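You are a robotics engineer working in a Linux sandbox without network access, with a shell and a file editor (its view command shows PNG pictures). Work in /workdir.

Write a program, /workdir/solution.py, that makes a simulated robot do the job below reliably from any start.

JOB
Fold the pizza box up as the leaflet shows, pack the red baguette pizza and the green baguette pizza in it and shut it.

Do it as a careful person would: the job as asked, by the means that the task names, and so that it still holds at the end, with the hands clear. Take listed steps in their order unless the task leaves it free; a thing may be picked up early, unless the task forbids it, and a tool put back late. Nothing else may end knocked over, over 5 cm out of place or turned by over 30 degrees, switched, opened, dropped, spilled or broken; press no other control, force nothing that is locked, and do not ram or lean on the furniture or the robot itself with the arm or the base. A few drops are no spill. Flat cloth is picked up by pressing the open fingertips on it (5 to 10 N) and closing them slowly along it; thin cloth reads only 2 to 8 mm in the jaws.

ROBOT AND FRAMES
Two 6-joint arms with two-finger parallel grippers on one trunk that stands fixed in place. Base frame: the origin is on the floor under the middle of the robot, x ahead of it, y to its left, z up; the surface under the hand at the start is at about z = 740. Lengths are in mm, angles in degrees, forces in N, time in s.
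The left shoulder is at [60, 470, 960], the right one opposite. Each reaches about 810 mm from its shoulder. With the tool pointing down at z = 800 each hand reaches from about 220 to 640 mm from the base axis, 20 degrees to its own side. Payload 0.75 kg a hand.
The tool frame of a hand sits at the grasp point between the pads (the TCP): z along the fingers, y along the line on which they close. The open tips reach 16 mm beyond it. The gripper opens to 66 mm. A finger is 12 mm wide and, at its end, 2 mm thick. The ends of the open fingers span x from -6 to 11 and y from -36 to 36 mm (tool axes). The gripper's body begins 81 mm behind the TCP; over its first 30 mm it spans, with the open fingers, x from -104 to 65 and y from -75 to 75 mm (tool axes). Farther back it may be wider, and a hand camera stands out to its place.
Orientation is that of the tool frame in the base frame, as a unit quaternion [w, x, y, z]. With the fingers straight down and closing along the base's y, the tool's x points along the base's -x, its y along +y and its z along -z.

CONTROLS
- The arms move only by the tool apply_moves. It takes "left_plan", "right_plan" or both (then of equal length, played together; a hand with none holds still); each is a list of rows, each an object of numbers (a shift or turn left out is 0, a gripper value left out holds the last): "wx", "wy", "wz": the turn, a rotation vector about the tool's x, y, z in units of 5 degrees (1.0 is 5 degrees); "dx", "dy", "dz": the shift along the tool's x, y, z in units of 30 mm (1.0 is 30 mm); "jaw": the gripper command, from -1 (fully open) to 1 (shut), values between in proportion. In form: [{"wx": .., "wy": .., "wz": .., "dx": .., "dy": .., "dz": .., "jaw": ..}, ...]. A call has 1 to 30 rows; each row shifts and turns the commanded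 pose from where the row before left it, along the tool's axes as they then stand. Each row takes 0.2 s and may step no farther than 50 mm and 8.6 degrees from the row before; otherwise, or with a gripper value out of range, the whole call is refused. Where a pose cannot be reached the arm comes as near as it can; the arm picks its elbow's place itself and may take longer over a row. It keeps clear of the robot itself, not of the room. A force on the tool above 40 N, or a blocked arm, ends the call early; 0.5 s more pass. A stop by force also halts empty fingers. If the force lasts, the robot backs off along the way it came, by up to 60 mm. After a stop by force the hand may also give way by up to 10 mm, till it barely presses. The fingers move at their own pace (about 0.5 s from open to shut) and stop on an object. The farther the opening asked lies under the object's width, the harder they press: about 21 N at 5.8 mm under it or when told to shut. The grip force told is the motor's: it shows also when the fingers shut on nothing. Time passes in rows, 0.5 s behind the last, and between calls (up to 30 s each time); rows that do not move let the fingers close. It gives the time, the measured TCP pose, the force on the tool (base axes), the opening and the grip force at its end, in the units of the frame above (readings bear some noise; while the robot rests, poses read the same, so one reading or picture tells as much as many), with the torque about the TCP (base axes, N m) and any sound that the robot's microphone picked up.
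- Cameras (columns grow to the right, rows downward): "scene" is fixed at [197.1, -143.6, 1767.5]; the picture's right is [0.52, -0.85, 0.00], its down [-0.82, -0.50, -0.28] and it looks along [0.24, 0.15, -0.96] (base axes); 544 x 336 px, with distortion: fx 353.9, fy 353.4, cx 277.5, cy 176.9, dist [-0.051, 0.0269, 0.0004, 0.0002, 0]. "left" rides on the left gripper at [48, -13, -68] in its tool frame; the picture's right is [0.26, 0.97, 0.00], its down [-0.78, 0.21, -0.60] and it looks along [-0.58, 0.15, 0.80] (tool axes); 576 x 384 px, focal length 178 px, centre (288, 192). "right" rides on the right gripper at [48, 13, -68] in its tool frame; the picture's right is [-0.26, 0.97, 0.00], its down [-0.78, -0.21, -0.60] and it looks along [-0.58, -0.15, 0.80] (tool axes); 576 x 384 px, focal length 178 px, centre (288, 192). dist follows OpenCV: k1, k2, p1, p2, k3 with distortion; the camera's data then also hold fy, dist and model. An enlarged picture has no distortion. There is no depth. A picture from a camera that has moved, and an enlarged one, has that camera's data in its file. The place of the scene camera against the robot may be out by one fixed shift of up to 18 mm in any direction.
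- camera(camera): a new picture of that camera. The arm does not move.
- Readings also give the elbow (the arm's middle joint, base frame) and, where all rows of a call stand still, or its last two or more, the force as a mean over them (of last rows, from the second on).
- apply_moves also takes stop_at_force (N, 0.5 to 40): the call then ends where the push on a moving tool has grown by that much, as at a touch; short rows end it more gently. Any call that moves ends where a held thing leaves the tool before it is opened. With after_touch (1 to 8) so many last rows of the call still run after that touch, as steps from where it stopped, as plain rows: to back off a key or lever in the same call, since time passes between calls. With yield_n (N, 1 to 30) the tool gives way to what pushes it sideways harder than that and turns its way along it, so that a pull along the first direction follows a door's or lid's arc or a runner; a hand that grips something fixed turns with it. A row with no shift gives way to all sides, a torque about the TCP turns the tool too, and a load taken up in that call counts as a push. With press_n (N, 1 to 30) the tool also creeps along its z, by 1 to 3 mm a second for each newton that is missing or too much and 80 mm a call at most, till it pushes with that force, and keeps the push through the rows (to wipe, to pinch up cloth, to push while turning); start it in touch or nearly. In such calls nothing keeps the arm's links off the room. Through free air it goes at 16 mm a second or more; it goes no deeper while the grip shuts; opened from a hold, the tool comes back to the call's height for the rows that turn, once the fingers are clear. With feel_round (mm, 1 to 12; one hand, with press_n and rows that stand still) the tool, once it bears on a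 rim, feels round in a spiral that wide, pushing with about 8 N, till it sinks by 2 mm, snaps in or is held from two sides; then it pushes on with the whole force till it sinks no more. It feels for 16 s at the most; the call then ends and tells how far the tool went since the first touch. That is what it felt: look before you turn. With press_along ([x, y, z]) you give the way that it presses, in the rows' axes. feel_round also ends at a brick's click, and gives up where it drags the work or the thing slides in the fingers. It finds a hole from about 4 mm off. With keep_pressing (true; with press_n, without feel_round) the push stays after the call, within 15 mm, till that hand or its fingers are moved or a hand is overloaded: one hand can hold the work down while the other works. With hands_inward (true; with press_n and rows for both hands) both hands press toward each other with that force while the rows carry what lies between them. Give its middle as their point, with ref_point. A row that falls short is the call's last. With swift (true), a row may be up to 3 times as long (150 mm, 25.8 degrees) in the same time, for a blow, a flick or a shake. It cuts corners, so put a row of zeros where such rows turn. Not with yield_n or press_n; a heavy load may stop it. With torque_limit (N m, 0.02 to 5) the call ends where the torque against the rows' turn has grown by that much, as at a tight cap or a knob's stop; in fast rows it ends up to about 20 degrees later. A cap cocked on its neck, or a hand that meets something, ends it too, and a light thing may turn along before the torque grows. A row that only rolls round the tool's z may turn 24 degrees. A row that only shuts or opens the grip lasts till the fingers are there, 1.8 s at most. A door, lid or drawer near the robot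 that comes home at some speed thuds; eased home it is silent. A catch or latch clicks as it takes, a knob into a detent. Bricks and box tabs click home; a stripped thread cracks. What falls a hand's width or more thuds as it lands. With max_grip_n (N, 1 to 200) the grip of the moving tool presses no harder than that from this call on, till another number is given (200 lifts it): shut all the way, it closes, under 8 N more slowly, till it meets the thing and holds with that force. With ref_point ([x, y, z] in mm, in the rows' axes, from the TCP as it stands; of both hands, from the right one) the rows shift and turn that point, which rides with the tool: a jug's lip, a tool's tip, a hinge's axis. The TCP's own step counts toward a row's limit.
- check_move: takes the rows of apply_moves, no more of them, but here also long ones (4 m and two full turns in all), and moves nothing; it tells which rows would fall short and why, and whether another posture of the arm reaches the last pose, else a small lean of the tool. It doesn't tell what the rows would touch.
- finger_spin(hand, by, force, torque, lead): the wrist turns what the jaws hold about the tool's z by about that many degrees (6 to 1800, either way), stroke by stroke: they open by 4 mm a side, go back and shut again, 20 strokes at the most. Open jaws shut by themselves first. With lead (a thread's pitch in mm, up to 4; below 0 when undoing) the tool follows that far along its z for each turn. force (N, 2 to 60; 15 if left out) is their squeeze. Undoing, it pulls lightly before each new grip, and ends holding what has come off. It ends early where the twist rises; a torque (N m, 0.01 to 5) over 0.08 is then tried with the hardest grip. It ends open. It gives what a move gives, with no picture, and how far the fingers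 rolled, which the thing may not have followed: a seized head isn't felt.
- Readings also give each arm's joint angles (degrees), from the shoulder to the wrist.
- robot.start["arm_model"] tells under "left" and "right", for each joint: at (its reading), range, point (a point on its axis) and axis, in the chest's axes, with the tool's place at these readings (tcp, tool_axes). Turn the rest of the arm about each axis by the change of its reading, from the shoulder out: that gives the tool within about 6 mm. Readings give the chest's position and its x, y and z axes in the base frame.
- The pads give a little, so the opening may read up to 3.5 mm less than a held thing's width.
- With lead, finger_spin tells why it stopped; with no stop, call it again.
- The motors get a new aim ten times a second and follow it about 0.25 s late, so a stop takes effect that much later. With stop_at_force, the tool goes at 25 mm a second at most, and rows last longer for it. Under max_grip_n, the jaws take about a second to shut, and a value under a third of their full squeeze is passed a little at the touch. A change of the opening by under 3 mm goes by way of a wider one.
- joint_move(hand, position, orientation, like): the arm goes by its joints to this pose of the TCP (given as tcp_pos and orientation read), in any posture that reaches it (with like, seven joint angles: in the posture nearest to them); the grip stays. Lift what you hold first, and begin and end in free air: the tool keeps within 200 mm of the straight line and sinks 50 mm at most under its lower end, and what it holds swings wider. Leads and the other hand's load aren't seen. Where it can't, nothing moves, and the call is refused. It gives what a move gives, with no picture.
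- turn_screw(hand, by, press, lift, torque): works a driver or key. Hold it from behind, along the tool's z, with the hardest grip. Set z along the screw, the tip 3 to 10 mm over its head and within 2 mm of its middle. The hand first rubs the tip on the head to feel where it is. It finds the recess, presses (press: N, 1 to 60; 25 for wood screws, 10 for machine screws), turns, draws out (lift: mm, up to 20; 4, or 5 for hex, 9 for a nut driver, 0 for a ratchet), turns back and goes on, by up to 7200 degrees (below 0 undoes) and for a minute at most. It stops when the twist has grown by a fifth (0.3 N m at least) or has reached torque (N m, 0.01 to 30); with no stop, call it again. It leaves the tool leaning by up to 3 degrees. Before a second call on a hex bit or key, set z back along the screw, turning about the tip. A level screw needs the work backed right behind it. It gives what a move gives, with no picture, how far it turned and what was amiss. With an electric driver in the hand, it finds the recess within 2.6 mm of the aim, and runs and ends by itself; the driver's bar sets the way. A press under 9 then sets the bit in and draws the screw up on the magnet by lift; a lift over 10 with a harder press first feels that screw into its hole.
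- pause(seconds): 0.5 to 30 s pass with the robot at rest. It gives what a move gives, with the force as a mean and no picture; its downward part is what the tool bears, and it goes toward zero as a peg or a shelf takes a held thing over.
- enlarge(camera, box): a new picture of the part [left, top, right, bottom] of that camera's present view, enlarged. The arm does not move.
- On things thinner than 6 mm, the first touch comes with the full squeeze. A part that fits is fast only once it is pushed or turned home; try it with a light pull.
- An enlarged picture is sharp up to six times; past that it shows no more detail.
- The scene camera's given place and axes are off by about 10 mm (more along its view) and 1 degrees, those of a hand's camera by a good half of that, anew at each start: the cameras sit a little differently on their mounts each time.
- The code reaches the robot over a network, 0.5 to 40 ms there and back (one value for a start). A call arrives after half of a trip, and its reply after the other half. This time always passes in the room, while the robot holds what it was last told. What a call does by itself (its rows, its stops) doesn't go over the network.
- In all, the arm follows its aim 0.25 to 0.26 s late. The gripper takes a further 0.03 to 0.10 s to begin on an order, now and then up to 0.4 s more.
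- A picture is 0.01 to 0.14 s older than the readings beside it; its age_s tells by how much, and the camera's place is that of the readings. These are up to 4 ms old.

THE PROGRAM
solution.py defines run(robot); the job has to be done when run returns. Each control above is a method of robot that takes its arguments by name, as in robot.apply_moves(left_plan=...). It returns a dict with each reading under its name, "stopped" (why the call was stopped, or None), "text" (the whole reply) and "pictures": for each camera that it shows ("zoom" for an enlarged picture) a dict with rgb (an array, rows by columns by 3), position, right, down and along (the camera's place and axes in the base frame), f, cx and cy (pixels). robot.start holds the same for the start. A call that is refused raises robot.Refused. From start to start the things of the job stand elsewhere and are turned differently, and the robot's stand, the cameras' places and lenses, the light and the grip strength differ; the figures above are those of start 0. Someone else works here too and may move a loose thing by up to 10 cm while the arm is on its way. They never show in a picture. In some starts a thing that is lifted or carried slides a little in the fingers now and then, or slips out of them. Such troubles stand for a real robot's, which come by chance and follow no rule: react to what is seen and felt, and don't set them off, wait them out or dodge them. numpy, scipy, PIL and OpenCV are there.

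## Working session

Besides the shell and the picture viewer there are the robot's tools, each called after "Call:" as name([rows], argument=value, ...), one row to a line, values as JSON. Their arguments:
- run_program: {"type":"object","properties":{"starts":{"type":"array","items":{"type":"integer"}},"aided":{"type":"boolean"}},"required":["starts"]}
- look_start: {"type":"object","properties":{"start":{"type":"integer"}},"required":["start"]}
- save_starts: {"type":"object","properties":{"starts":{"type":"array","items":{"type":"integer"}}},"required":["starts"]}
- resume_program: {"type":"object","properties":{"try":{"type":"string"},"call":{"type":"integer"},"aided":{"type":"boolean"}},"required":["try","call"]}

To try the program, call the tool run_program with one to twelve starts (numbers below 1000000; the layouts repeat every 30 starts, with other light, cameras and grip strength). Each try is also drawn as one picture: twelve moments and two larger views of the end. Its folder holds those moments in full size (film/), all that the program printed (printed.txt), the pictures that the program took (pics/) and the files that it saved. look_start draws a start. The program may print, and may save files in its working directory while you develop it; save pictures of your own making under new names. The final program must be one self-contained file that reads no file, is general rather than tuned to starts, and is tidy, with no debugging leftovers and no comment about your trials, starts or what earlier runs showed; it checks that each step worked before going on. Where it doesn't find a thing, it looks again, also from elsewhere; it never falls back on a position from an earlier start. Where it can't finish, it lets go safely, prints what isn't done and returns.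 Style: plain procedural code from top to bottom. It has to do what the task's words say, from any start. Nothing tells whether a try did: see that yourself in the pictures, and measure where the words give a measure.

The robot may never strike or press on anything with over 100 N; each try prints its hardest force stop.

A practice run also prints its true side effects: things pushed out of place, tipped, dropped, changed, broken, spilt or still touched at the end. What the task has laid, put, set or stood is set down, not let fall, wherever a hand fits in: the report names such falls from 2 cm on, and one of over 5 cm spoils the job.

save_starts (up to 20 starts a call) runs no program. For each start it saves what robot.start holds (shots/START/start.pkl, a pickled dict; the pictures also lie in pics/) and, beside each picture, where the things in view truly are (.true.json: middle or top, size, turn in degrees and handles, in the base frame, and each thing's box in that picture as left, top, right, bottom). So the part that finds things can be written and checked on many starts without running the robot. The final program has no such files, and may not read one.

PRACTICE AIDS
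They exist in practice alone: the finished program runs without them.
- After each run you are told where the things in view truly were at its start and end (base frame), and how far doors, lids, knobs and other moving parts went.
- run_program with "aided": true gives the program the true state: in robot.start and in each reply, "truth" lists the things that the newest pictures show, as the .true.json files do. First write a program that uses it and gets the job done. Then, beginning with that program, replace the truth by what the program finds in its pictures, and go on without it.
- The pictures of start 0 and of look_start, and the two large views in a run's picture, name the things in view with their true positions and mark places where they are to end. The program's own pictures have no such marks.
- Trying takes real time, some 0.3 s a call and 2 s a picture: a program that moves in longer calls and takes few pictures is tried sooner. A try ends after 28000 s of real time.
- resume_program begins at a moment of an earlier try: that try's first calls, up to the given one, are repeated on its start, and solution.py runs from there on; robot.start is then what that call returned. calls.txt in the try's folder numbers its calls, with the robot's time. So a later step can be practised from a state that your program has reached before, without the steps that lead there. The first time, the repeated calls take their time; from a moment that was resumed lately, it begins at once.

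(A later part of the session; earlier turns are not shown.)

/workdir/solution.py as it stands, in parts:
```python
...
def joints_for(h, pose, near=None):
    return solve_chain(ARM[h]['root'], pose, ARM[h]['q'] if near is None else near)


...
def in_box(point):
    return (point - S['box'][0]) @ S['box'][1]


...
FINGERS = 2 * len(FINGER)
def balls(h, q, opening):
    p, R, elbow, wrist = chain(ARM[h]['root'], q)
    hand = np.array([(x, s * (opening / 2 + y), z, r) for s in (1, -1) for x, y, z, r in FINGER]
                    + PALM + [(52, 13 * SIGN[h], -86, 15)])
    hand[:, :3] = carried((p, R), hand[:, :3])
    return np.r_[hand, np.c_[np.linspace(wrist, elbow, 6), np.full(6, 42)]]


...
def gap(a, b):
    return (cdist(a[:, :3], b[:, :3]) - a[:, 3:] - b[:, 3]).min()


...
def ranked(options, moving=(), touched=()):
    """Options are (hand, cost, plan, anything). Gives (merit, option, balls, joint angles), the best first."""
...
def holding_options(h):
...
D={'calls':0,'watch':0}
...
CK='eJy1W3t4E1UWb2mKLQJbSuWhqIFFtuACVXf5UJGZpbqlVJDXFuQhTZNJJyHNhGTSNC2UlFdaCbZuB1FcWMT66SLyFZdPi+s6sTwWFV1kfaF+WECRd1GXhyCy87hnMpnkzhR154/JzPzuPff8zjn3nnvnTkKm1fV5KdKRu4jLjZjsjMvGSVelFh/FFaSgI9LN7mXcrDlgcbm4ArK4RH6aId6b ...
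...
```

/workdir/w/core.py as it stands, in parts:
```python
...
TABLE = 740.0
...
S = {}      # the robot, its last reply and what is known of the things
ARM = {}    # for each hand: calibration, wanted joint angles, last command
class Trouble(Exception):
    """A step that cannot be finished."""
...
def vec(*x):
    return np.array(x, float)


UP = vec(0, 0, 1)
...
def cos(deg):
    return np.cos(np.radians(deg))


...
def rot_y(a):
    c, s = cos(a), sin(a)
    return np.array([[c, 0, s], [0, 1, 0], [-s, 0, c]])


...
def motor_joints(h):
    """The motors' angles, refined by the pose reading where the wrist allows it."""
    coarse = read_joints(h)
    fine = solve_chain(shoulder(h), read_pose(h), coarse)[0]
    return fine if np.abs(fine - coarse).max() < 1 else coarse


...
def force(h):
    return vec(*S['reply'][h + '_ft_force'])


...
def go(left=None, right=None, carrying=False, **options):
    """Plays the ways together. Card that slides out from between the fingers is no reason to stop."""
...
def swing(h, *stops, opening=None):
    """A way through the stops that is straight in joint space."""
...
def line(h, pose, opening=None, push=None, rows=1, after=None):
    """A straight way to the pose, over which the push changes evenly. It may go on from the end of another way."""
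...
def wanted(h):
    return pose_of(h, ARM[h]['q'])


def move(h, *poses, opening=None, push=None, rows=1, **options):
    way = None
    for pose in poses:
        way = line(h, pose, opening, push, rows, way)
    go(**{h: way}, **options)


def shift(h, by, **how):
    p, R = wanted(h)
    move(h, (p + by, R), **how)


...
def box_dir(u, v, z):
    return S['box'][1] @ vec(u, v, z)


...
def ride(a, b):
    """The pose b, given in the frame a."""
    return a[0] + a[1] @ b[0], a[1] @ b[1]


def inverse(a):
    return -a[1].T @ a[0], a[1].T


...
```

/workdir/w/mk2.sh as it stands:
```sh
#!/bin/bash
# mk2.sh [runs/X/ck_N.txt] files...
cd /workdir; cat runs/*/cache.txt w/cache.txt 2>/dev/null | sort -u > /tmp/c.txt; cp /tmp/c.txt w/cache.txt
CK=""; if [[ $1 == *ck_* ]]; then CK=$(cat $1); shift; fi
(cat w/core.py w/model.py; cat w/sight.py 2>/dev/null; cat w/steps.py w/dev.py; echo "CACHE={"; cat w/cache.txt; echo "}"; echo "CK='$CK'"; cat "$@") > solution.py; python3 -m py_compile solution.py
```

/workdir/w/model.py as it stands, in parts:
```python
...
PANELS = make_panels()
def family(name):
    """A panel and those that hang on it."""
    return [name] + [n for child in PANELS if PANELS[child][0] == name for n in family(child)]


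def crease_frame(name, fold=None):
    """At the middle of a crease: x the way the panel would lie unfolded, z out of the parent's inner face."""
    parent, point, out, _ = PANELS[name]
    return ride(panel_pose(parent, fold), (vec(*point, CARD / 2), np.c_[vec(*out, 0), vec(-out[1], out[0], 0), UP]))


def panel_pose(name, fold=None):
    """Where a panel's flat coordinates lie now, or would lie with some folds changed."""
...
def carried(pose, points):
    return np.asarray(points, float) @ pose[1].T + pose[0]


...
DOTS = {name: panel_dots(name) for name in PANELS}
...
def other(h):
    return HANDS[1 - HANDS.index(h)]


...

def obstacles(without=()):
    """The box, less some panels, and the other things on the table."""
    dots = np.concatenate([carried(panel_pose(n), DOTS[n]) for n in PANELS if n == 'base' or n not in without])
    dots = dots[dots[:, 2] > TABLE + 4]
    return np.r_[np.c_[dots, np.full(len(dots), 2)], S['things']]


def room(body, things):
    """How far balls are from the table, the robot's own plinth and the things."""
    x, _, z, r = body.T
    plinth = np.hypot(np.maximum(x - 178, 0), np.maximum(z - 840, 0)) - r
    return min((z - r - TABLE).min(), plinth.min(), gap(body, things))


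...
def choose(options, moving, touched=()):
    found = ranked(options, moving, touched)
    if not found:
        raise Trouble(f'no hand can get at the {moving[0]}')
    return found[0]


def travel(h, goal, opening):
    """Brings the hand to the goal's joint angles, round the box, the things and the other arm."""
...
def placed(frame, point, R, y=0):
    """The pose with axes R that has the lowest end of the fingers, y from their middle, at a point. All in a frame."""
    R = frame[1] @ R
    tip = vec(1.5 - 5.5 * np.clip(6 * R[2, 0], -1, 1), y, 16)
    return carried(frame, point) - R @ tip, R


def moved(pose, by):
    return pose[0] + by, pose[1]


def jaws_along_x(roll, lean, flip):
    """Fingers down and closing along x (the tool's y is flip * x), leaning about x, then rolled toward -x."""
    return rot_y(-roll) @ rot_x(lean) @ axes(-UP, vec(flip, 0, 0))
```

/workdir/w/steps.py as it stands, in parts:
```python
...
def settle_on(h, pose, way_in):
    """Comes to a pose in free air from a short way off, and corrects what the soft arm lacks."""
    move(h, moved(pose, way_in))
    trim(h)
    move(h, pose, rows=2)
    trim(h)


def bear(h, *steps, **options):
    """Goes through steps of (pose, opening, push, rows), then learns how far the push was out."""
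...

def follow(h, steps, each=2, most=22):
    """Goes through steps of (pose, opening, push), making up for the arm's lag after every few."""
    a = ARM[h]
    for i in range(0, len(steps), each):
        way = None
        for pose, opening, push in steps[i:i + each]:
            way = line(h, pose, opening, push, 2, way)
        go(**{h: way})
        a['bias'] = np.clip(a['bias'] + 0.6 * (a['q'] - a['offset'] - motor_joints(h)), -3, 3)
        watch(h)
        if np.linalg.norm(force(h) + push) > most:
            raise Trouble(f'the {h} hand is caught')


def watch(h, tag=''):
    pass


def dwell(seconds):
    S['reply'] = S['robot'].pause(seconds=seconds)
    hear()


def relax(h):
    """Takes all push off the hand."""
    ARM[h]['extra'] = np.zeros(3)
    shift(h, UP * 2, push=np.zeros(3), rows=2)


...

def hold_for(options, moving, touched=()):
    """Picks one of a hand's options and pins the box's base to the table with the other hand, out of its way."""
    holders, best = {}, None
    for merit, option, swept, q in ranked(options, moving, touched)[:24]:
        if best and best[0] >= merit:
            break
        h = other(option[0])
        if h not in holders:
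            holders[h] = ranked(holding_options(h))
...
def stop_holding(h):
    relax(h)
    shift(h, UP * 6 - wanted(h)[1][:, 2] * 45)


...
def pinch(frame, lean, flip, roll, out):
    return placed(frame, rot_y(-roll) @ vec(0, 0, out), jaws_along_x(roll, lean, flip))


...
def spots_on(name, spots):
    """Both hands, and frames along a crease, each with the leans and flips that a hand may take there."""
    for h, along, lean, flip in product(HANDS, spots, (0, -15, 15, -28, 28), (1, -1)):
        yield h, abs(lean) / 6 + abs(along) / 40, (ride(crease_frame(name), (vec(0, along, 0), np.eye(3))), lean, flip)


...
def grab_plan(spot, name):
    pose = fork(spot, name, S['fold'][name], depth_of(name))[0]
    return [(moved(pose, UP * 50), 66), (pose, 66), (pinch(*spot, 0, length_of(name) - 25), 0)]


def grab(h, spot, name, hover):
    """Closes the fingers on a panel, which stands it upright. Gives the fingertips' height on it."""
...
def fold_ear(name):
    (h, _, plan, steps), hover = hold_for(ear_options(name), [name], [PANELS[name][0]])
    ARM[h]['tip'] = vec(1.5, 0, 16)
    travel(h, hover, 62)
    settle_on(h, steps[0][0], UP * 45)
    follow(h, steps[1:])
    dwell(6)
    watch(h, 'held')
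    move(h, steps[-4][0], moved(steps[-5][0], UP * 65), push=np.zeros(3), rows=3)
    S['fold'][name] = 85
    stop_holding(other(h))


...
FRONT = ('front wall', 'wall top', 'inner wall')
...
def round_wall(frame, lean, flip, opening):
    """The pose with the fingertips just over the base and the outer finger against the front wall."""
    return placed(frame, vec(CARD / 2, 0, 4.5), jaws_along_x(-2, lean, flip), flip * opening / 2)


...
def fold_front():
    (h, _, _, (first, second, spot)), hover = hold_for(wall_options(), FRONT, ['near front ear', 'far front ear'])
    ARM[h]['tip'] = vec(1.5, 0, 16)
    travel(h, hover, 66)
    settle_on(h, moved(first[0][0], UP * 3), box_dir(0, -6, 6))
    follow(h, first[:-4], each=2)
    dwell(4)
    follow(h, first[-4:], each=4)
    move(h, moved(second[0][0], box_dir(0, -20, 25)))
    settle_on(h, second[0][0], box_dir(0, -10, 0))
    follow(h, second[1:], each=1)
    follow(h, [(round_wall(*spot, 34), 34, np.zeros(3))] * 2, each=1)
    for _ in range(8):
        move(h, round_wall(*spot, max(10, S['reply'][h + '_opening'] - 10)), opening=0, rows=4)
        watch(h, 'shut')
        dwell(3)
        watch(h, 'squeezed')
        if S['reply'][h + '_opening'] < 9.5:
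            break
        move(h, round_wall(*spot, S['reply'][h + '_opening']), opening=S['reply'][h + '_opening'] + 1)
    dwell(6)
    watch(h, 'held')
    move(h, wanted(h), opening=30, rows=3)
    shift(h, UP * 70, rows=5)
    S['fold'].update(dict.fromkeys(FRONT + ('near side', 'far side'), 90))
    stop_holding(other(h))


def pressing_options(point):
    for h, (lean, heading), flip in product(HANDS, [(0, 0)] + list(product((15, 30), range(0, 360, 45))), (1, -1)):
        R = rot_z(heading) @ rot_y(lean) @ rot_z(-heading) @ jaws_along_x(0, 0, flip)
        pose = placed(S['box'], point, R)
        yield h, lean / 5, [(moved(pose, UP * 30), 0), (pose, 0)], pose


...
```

```bash
cd /workdir
python3 - <<'E'
s=open('w/steps.py').read()
a=s.index("def follow("); b=s.index("def watch(")
s=s[:a]+'''def follow(each=1, most=22, **steps):
    """Takes hands through steps of (pose, opening, push), making up for the arms' lag after every few."""
    for i in range(0, max(map(len, steps.values())), each):
        ways = dict.fromkeys(steps)
        for h in steps:
            for pose, opening, push in steps[h][i:i + each]:
                ways[h] = line(h, pose, opening, push, 2, ways[h])
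        go(**ways)
        for h in steps:
            a = ARM[h]
            a['bias'] = np.clip(a['bias'] + 0.6 * (a['q'] - a['offset'] - motor_joints(h)), -3, 3)
            watch(h)
            if np.linalg.norm(force(h) + a['push']) > most:
                raise Trouble(f'the {h} hand is caught')


'''+s[b:]
import re
s=s.replace("follow(h, steps[1:])","follow(2, **{h: steps[1:]})")
s=s.replace("follow(h, first[:-4], each=2)","follow(2, **{h: first[:-4]})").replace("follow(h, first[-4:], each=4)","follow(4, **{h: first[-4:]})")
s=s.replace("follow(h, second[1:], each=1)","follow(**{h: second[1:]})").replace("follow(h, [(round_wall(*spot, 34), 34, np.zeros(3))] * 2, each=1)","follow(**{h: [(round_wall(*spot, 34), 34, np.zeros(3))] * 2})")
s=s.replace("def hold_for(options, moving, touched=()):","def hold_for(options, moving, touched=(), also=np.zeros((0, 4))):").replace("swept)\n            total","np.r_[swept, also])\n            total")
s+='''

# ---------------------------------------------------------------- the lid

BACK = ('back wall', 'lid', 'flap')
LID_PATH = [(0, 0, 90), (8, 6, 78), (20, 12, 66), (35, 15, 58), (52, 17, 52), (70, 18, 47), (84, 19, 43), (92, 20, 42)]


def lid_at(wall, lid, flap=None):
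    return dict(zip(BACK, (wall, lid, S['fold']['flap'] if flap is None else flap)))


def lid_poses(spot, out):
    """Where a hand that pinches the flap has to be while it swings the back wall and the lid up."""
    hold = ride(inverse(panel_pose('flap', {'flap': 90})), pinch(*spot, 0, out))
    return [ride(panel_pose('flap', lid_at(*folds)), hold) for folds in LID_PATH]


def raising_options():
    for h, cost, spot in spots_on('flap', (0, -25, 25)):
        yield h, cost, grab_plan(spot, 'flap') + [(pose, 0) for pose in lid_poses(spot, 19)[1:]], spot


def raise_lid():
    moving = family('back wall')
    (h, _, _, spot), hover = hold_for(raising_options(), moving, also=panel_balls(moving, lid_at(*LID_PATH[-1])))
    poses = lid_poses(spot, grab(h, spot, 'flap', hover))
    follow(2, **{h: [(pose, None, np.zeros(3)) for pose in poses[1:] + poses[-1:]]})
    dwell(6)
    watch(h, 'held')
    move(h, *poses[-2:-5:-1])
    move(h, poses[4], opening=60, rows=3)
    shift(h, -poses[4][1][:, 2] * 50)
    S['fold'].update(lid_at(52, 8))
    stop_holding(other(h))


SHUT_PATH = [  # the two folds, the place pushed, the hand's slant, its push, and the outer finger's place
    (50, 6, 168, 35, 0, 200), (65, 10, 168, 35, 1, 200), (80, 12, 165, 35, 2, 200), (91, 16, 150, 35, 2, 200),
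    (91, 24, 110, 35, 3, 200), (91, 32, 75, 38, 5, 200), (91, 40, 50, 44, 7, 8),
    (91, 50, 47, 45, 7, 3), (90, 59, 47, 44, 7, 2), (90, 66, 47, 42, 7, 2),
    (90, 66, 47, 42, 7, 2), (90, 69, 47, 42, 8, 1), (90, 72, 47, 41, 8, 1), (90, 72, 47, 41, 8, 1),
    (90, 78, 47, 40, 13, 1), (90, 84, 47, 39, 15, 1), (90, 90, 47, 38, 12, 1)]
TUCK_PATH = [(28, 84, 25, 0), (10, 82, 25, 1), (-2, 72, 32, 4), (-12, 62, 42, 5), (-13, 61, 42, 5), (-13, 61, 42, 5),
             (-13, 61, 42, 6), (25, 75, 42, 0)]


def shutting_options(h):
    """The inner finger pushes the lid over. The outer one comes to stand behind the back wall."""
    for along, lean, flip in product((0, -25, 25), (0, -15, 15, -30, 30), (1, -1)):
        frame, steps = ride(crease_frame('back wall'), (vec(0, along, 0), np.eye(3))), []
        for wall, lid, out, slant, push, behind in SHUT_PATH:
            R = rot_y(-wall - lid)
            point = rot_y(-wall) @ vec(53.2, 0, 0) + R @ vec(out, 0, -1.4)
            opening = min(66, (behind - point[0]) / cos(slant))
            pose = placed(frame, point, jaws_along_x(-slant, lean, flip), -flip * (opening / 2 + 1))
            steps.append((pose, opening, frame[1] @ R[:, 2] * push))
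        plan = [(moved(steps[0][0], frame[1] @ vec(35, 0, 15)), 66)] + [step[:2] for step in steps[::2]]
        yield h, abs(lean) / 10 + abs(along) / 15, plan, steps


def tucking_options(h):
    """The back of the shut fingers bends the flap in till it hangs inside the front wall."""
    for along, lean, flip in product((0, -25, 25), (0, -15, 15, -30, 30), (1, -1)):
        frame = ride(crease_frame('front wall'), (vec(0, along, 0), np.eye(3)))
        steps = [(placed(frame, vec(x, 0, z), jaws_along_x(-slant, lean, flip), -flip * 2.2), 0, -frame[1][:, 0] * push)
                 for x, z, slant, push in TUCK_PATH]
        yield h, abs(lean) / 10 + abs(along) / 15, [(moved(steps[0][0], box_dir(0, -20, 0)), 0)] + [s[:2] for s in steps], steps


def clamping_options(h):
    for along, lean, flip in product((0, -25, 25), (0, -15, 15, -30, 30), (1, -1)):
        frame = ride(crease_frame('front wall'), (vec(0, along, 0), np.eye(3)))
        pose = placed(frame, vec(-3.3, 0, 20), jaws_along_x(0, lean, flip))
        yield h, abs(lean) / 10 + abs(along) / 15, [(moved(pose, UP * 55), 28), (pose, 28)], pose


def clamp_front(h):
    _, (_, _, _, pose), _, hover = choose(clamping_options(h), FRONT)
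    ARM[h]['tip'] = vec(1.5, 0, 16)
    travel(h, hover, 28)
    settle_on(h, pose, UP * 45)
    move(h, pose, opening=12, rows=2)
    move(h, pose, opening=0, rows=4, push=-UP * 3)
    watch(h, 'clamps')


def shut_lid():
    moving = family('back wall')
    _, (h, _, _, steps), _, hover = choose(shutting_options('left'), moving)
    g = other(h)
    _, (_, _, _, tuck), _, ready = choose(tucking_options(g), moving)
    clamp_front(g)
    ARM[h]['tip'] = vec(1.5, 0, 16)
    travel(h, hover, 66)
    settle_on(h, steps[0][0], box_dir(0, 15, 0))
    follow(**{h: steps[1:7]})
    move(g, wanted(g), opening=24, push=np.zeros(3), rows=2)
    shift(g, UP * 45)
    shift(g, box_dir(0, -50, 0), opening=0)
    go(**{g: swing(g, ready)})
    settle_on(g, tuck[0][0], box_dir(0, -8, 0))
    follow(**{h: steps[7:10]})
    follow(**{h: steps[10:], g: tuck[1:]})
    S['fold'].update(lid_at(90, 90, 90))
    _, (_, _, _, pose), _, hover = choose((o for o in pressing_options(vec(0, -70, 56)) if o[0] == g), moving)
    go(**{g: swing(g, hover)})
    settle_on(g, moved(pose, UP * 20), UP * 5)
    for push in (4, 10, 12):
        bear(g, (pose, None, -UP * push, 2))
        watch(g, push)
    dwell(12)
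    watch(g, 'held')
    move(h, wanted(h), opening=66, push=np.zeros(3), rows=2)
    shift(h, -wanted(h)[1][:, 2] * 50)
    watch(h, 'off')
    relax(g)
    shift(g, UP * 40)
    watch(g, 'off')
'''
open('w/steps.py','w').write(s)
m=open('w/model.py').read()
a=m.index("def obstacles("); b=m.index("def room(")
m=m[:a]+'''def panel_balls(names, fold=None):
    dots = np.concatenate([carried(panel_pose(n, fold), DOTS[n]) for n in names])
    dots = dots[dots[:, 2] > TABLE + 4]
    return np.c_[dots, np.full(len(dots), 2)]


def obstacles(without=()):
    """The box, less some panels, and the other things on the table."""
    return np.r_[panel_balls([n for n in PANELS if n == 'base' or n not in without]), S['things']]


'''+m[b:]
open('w/model.py','w').write(m)
E
cat > w/e25.py <<'E'
STEPS=[('',None,0)]*25+[('raise',raise_lid,1),('shut',shut_lid,1)]
E
w/mk2.sh runs/075_start22/ck_555.txt w/e25.py
```

```text
(no output)
```

Call:
resume_program(try="075_start22", call=555, aided=true)

```text
start 22: the program ran to its end; ended at 1029 s after 1 calls; force stops 0; side effects: none; picture: runs/076_start22/film.png
truly, at the start (base frame, mm): pizza box middle [382.0, 96.0, 741.0], turned 2.0 degrees; red baguette pizza middle [612.0, -184.0, 761.0], turned -52.0 degrees; pizza box inside top [382.0, 98.0, 743.0], turned 2.0 degrees; green baguette pizza middle [573.0, -129.0, 761.0], turned -57.0 degrees; pizza box left back ear middle [260.0, 215.0, 741.0], turned to 0.0 degrees (shut 90.0, open 0.0); pizza box left side middle [264.0, 92.0, 741.0], turned to -0.0 degrees (shut 90.0, open 0.0); pizza box back wall middle [378.0, 219.0, 741.0], turned to -0.0 degrees (shut 90.0, open 0.0); pizza box left lid wing middle [267.0, 337.0, 741.0], turned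 to 0.0 degrees (shut 90.0, open 0.0); pizza box lid middle [375.0, 337.0, 741.0], turned to 0.0 degrees (shut 90.0, open 0.0); pizza box right back ear middle [496.0, 222.0, 741.0], turned to 0.0 degrees (shut 90.0, open 0.0); pizza box right side middle [500.0, 99.0, 741.0], turned to 0.0 degrees (shut 90.0, open 0.0); pizza box left front ear middle [267.0, -30.0, 741.0], turned to -0.0 degrees (shut 90.0, open 0.0); pizza box front wall middle [385.0, -27.0, 741.0], turned to -0.0 degrees (shut 90.0, open 0.0); pizza box wall top middle [386.0, -57.0, 741.0], turned to -0.0 degrees (shut 90.0, open 0.0); pizza box right lid wing middle [483.0, 344.0, 741.0], turned to 0.0 degrees (shut 90.0, open 0.0); pizza box inner wall middle [387.0, -87.0, 741.0], turned to -0.0 degrees (shut 90.0, open 0.0)
truly, at the end (base frame, mm): pizza box middle [421.0, 81.0, 741.0], turned 2.0 degrees; red baguette pizza middle [612.0, -184.0, 761.0], turned -52.0 degrees; pizza box inside top [421.0, 82.0, 743.0], turned 2.0 degrees; green baguette pizza middle [573.0, -129.0, 761.0], turned -57.0 degrees; red napkin middle [386.0, -402.0, 757.0], its own corners [[403.0, -472.0, 741.0], [484.0, -377.0, 764.0], [423.0, -279.0, 741.0], [307.0, -412.0, 741.0]], 34% lying open; pizza box lid flap middle [410.0, 423.0, 761.0], turned to 62.2 degrees (shut 90.0, open 0.0); pizza box left lid wing middle [325.0, 323.0, 762.0], turned to 85.7 degrees (shut 90.0, open 0.0); pizza box lid middle [414.0, 322.0, 741.0], turned to 0.0 degrees (shut 90.0, open 0.0); pizza box right lid wing middle [503.0, 328.0, 762.0], turned to 83.4 degrees (shut 90.0, open 0.0); pizza box left back ear middle [356.0, 169.0, 768.0], turned to 94.8 degrees (shut 90.0, open 0.0); brown pot lid middle [441.0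, 652.0, 747.0], turned 90.0 degrees; pizza box back wall middle [417.0, 204.0, 741.0], turned to -0.0 degrees (shut 90.0, open 0.0); yellow dish cloth middle [614.0, -403.0, 754.0], its own corners [[714.0, -404.0, 751.0], [663.0, -365.0, 741.0], [511.0, -377.0, 741.0], [633.0, -517.0, 742.0]], 37% lying open; pizza box right back ear middle [481.0, 173.0, 768.0], turned to 95.5 degrees (shut 90.0, open 0.0); blue pot lid middle [536.0, 652.0, 747.0], turned 90.0 degrees; brown pot lid middle [441.0, 740.0, 747.0], turned 90.0 degrees
truly, parts that move: pizza box left back ear turns from 90 (shut) to 0 (open) degrees: 0 at the start, 0 to 95.6 on the way, 94.8 at the end; pizza box left side turns from 90 (shut) to 0 (open) degrees: -0 at the start, -0 to 89.8 on the way, 89.5 at the end; pizza box back wall turns from 90 (shut) to 0 (open) degrees: -0 at the start, -0.1 to 0.2 on the way, -0 at the end; pizza box left lid wing turns from 90 (shut) to 0 (open) degrees: 0 at the start, 0 to 144.6 on the way, 85.7 at the end; pizza box lid turns from 90 (shut) to 0 (open) degrees: 0 at the start, 0 to 1.4 on the way, 0 at the end; pizza box right back ear turns from 90 (shut) to 0 (open) degrees: 0 at the start, 0 to 96.2 on the way, 95.5 at the end; pizza box right side turns from 90 (shut) to 0 (open) degrees: 0 at the start, 0 to 89.3 on the way, 89.2 at the end; pizza box left front ear turns from 90 (shut) to 0 (open) degrees: -0 at the start, -0 to -0 on the way, -0 at the end
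STEP raise
EXC Trouble('the hands cannot both get at the back wall') [('raise_lid', 1199), ('hold_for', 856)]
[421, 81, 741] 2.0 ns=90? fs=89? nfe=90? ffe=90? nbe=95 fbe=96 F=90? T=90? I=90? nw=86 fw=83 flap=62
```

```bash
cd /workdir; cat > w/off.py <<'E'
# offline: exec(open('w/off.py').read()) after mk2.sh with a checkpoint
exec(open('/workdir/solution.py').read())
s,a,d,i=pickle.loads(zlib.decompress(base64.b64decode(CK))); S.update(s); ARM.update(a); D.update(d)
S['reply']={'left_opening':66,'right_opening':66}
def why(h,plan,moving,touched=()):
    things,spared=obstacles(moving),obstacles((*moving,*touched)); q=vec(0,0,90,0,60,0)
    for pose,o in plan:
        q,m=joints_for(h,pose,q); b=balls(h,q,o)
        print('  ',pose[0].round(),'q',q.round(),'margin %.0f room %.0f fing %.0f'%(m,room(b[FINGERS:],things),gap(b[:FINGERS],spared)))
E
cat > /tmp/a.py <<'E'
exec(open('/workdir/w/off.py').read())
mv=family('back wall')
r=ranked(raising_options(),mv); print(len(r),[(round(x[0]),x[1][0],x[1][3][1:]) for x in r[:8]])
for o in raising_options():
    if o[0]=='left' and o[1]==0: why(o[0],o[2],mv); print()
hs=ranked(holding_options('right')); print(len(hs),[(round(x[0]),in_box(x[1][2][1][0][0]).round(),x[1][2][1][0][1][:,2].round(2)) for x in hs[:10]])
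E
python3 /tmp/a.py
```

```text
0 []
   [409. 425. 823.] q [ -7.  16. 119.   0.  45.  -9.] margin 54 room 148 fing 192
   [409. 425. 773.] q [ -7.  23. 120.   0.  36.  -9.] margin 47 room 104 fing 172
   [409. 411. 778.] q [-10.  23. 120.   0.  38. -12.] margin 47 room 109 fing 175
   [410. 404. 828.] q [-12.  16. 118.   3.  47. -16.] margin 54 room 149 fing 195
   [410. 375. 891.] q [-19.  11. 110.   8.  62. -25.] margin 59 room 180 fing 219
   [412. 325. 946.] q [-30.  14.  97.  15.  80. -36.] margin 46 room 203 fing 211
   [414. 255. 984.] q [-42.  26.  74.  22. 102. -43.] margin 24 room 214 fing 203
   [417. 174. 999.] q [-50.  51.  33.  34. 126. -38.] margin -4 room 206 fing 190
   [419. 110. 992.] q [-55.  66.  18.  49. 126. -28.] margin -26 room 134 fing 138
   [420.  72. 980.] q [-58.  70.  18.  55. 126. -25.] margin -44 room 104 fing 125

   [406. 425. 823.] q [ -8.  15. 120.   0.  45. 171.] margin 4 room 139 fing 193
   [406. 425. 773.] q [ -8.  23. 121.   0.  36. 171.] margin 4 room 104 fing 175
   [406. 411. 778.] q [-10.  22. 120.   0.  37. 168.] margin 7 room 109 fing 177
   [407. 403. 828.] q [-12.  15. 118.   3.  47. 164.] margin 11 room 143 fing 195
   [407. 375. 891.] q [-20.  11. 111.   8.  62. 154.] margin 21 room 190 fing 219
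   [409. 325. 946.] q [-31.  13.  97.  15.  80. 143.] margin 32 room 209 fing 210
   [411. 255. 984.] q [-42.  25.  75.  22. 102. 137.] margin 24 room 216 fing 203
   [414. 174. 999.] q [-51.  50.  34.  34. 126. 141.] margin -3 room 212 fing 191
   [416. 110. 992.] q [-56.  66.  18.  49. 126. 152.] margin -25 room 134 fing 138
   [417.  72. 980.] q [-58.  70.  18.  55. 126. 155.] margin -43 room 104 fing 125

83 [(11, array([-50., -22.,  19.]), array([-0. ,  0.3, -0.9])), (11, array([-49., -26.,  18.]), array([-0. ,  0.3, -0.9])), (11, array([-50., -19.,  20.]), array([-0. ,  0.3, -0.9])), (11, array([-52., -25.,  18.]), array([-0. ,  0.3, -0.9])), (10, array([ -0., -26.,  18.]), array([-0. ,  0.6, -0.8])), (10, array([-50., -26.,  18.]), array([-0. ,  0.6, -0.8])), (9, array([-2., 17., 20.]), array([ 0.3,  0.5, -0.8])), (8, array([ 47., -25.,  18.]), array([ 0.3,  0.5, -0.8])), (8, array([  1., -19.,  20.]), array([ 0.2,  0.3, -0.9])), (8, array([ -5., -23.,  18.]), array([ 0.5,  0.3, -0.8]))]
```

```bash
cd /workdir; ls; wc -l w/core.py w/model.py w/steps.py w/dev.py; cat w/mk2.sh
```

```text
__pycache__
pics
runs
shots
solution.py
start0
w
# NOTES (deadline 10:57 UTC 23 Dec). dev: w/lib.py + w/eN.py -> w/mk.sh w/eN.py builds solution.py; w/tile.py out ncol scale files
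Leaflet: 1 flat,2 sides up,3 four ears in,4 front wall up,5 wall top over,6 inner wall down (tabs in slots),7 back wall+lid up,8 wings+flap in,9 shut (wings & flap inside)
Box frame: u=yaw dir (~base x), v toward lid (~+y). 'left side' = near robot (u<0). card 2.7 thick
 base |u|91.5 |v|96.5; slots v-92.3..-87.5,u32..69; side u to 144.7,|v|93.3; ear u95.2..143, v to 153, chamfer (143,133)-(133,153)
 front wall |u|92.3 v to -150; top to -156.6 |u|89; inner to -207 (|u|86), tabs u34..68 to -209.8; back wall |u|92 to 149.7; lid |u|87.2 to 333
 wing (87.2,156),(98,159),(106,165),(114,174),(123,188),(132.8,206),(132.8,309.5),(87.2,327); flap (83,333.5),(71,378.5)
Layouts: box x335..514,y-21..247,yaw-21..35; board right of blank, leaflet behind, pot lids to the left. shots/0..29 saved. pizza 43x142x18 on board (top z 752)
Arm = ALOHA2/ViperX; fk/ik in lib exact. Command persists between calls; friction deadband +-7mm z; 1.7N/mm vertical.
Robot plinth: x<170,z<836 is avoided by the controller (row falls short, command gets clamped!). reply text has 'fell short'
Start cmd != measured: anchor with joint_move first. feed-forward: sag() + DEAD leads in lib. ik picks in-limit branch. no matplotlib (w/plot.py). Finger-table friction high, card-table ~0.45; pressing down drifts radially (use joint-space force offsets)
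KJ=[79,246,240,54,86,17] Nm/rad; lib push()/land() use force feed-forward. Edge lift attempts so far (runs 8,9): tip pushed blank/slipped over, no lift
w/dry.py START = kinematic dry run of solution.py (catches reach errors). Friction lift on the edge is unreliable (run 18: only 1 of 7; tip climbs as lateral force grows)
Run 19: friction lift WORKS 12/12 with inner face of open finger, tilt 8-22deg (ramp), N=12, land with Fz=-5, IF the tip's LOW corner leads (y-tilt 0, or y-tilt with yaw 15 so low corner touches first). Slip = tip jumps inward (detect by reading). Lift force ~4N at 9deg.
  554 w/core.py
  200 w/model.py
  538 w/steps.py
  104 w/dev.py
 1396 total
#!/bin/bash
# mk2.sh [runs/X/ck_N.txt] files...
cd /workdir; cat runs/*/cache.txt w/cache.txt 2>/dev/null | sort -u > /tmp/c.txt; cp /tmp/c.txt w/cache.txt
CK=""; if [[ $1 == *ck_* ]]; then CK=$(cat $1); shift; fi
(cat w/core.py w/model.py; cat w/sight.py 2>/dev/null; cat w/steps.py w/dev.py; echo "CACHE={"; cat w/cache.txt; echo "}"; echo "CK='$CK'"; cat "$@") > solution.py; python3 -m py_compile solution.py
```

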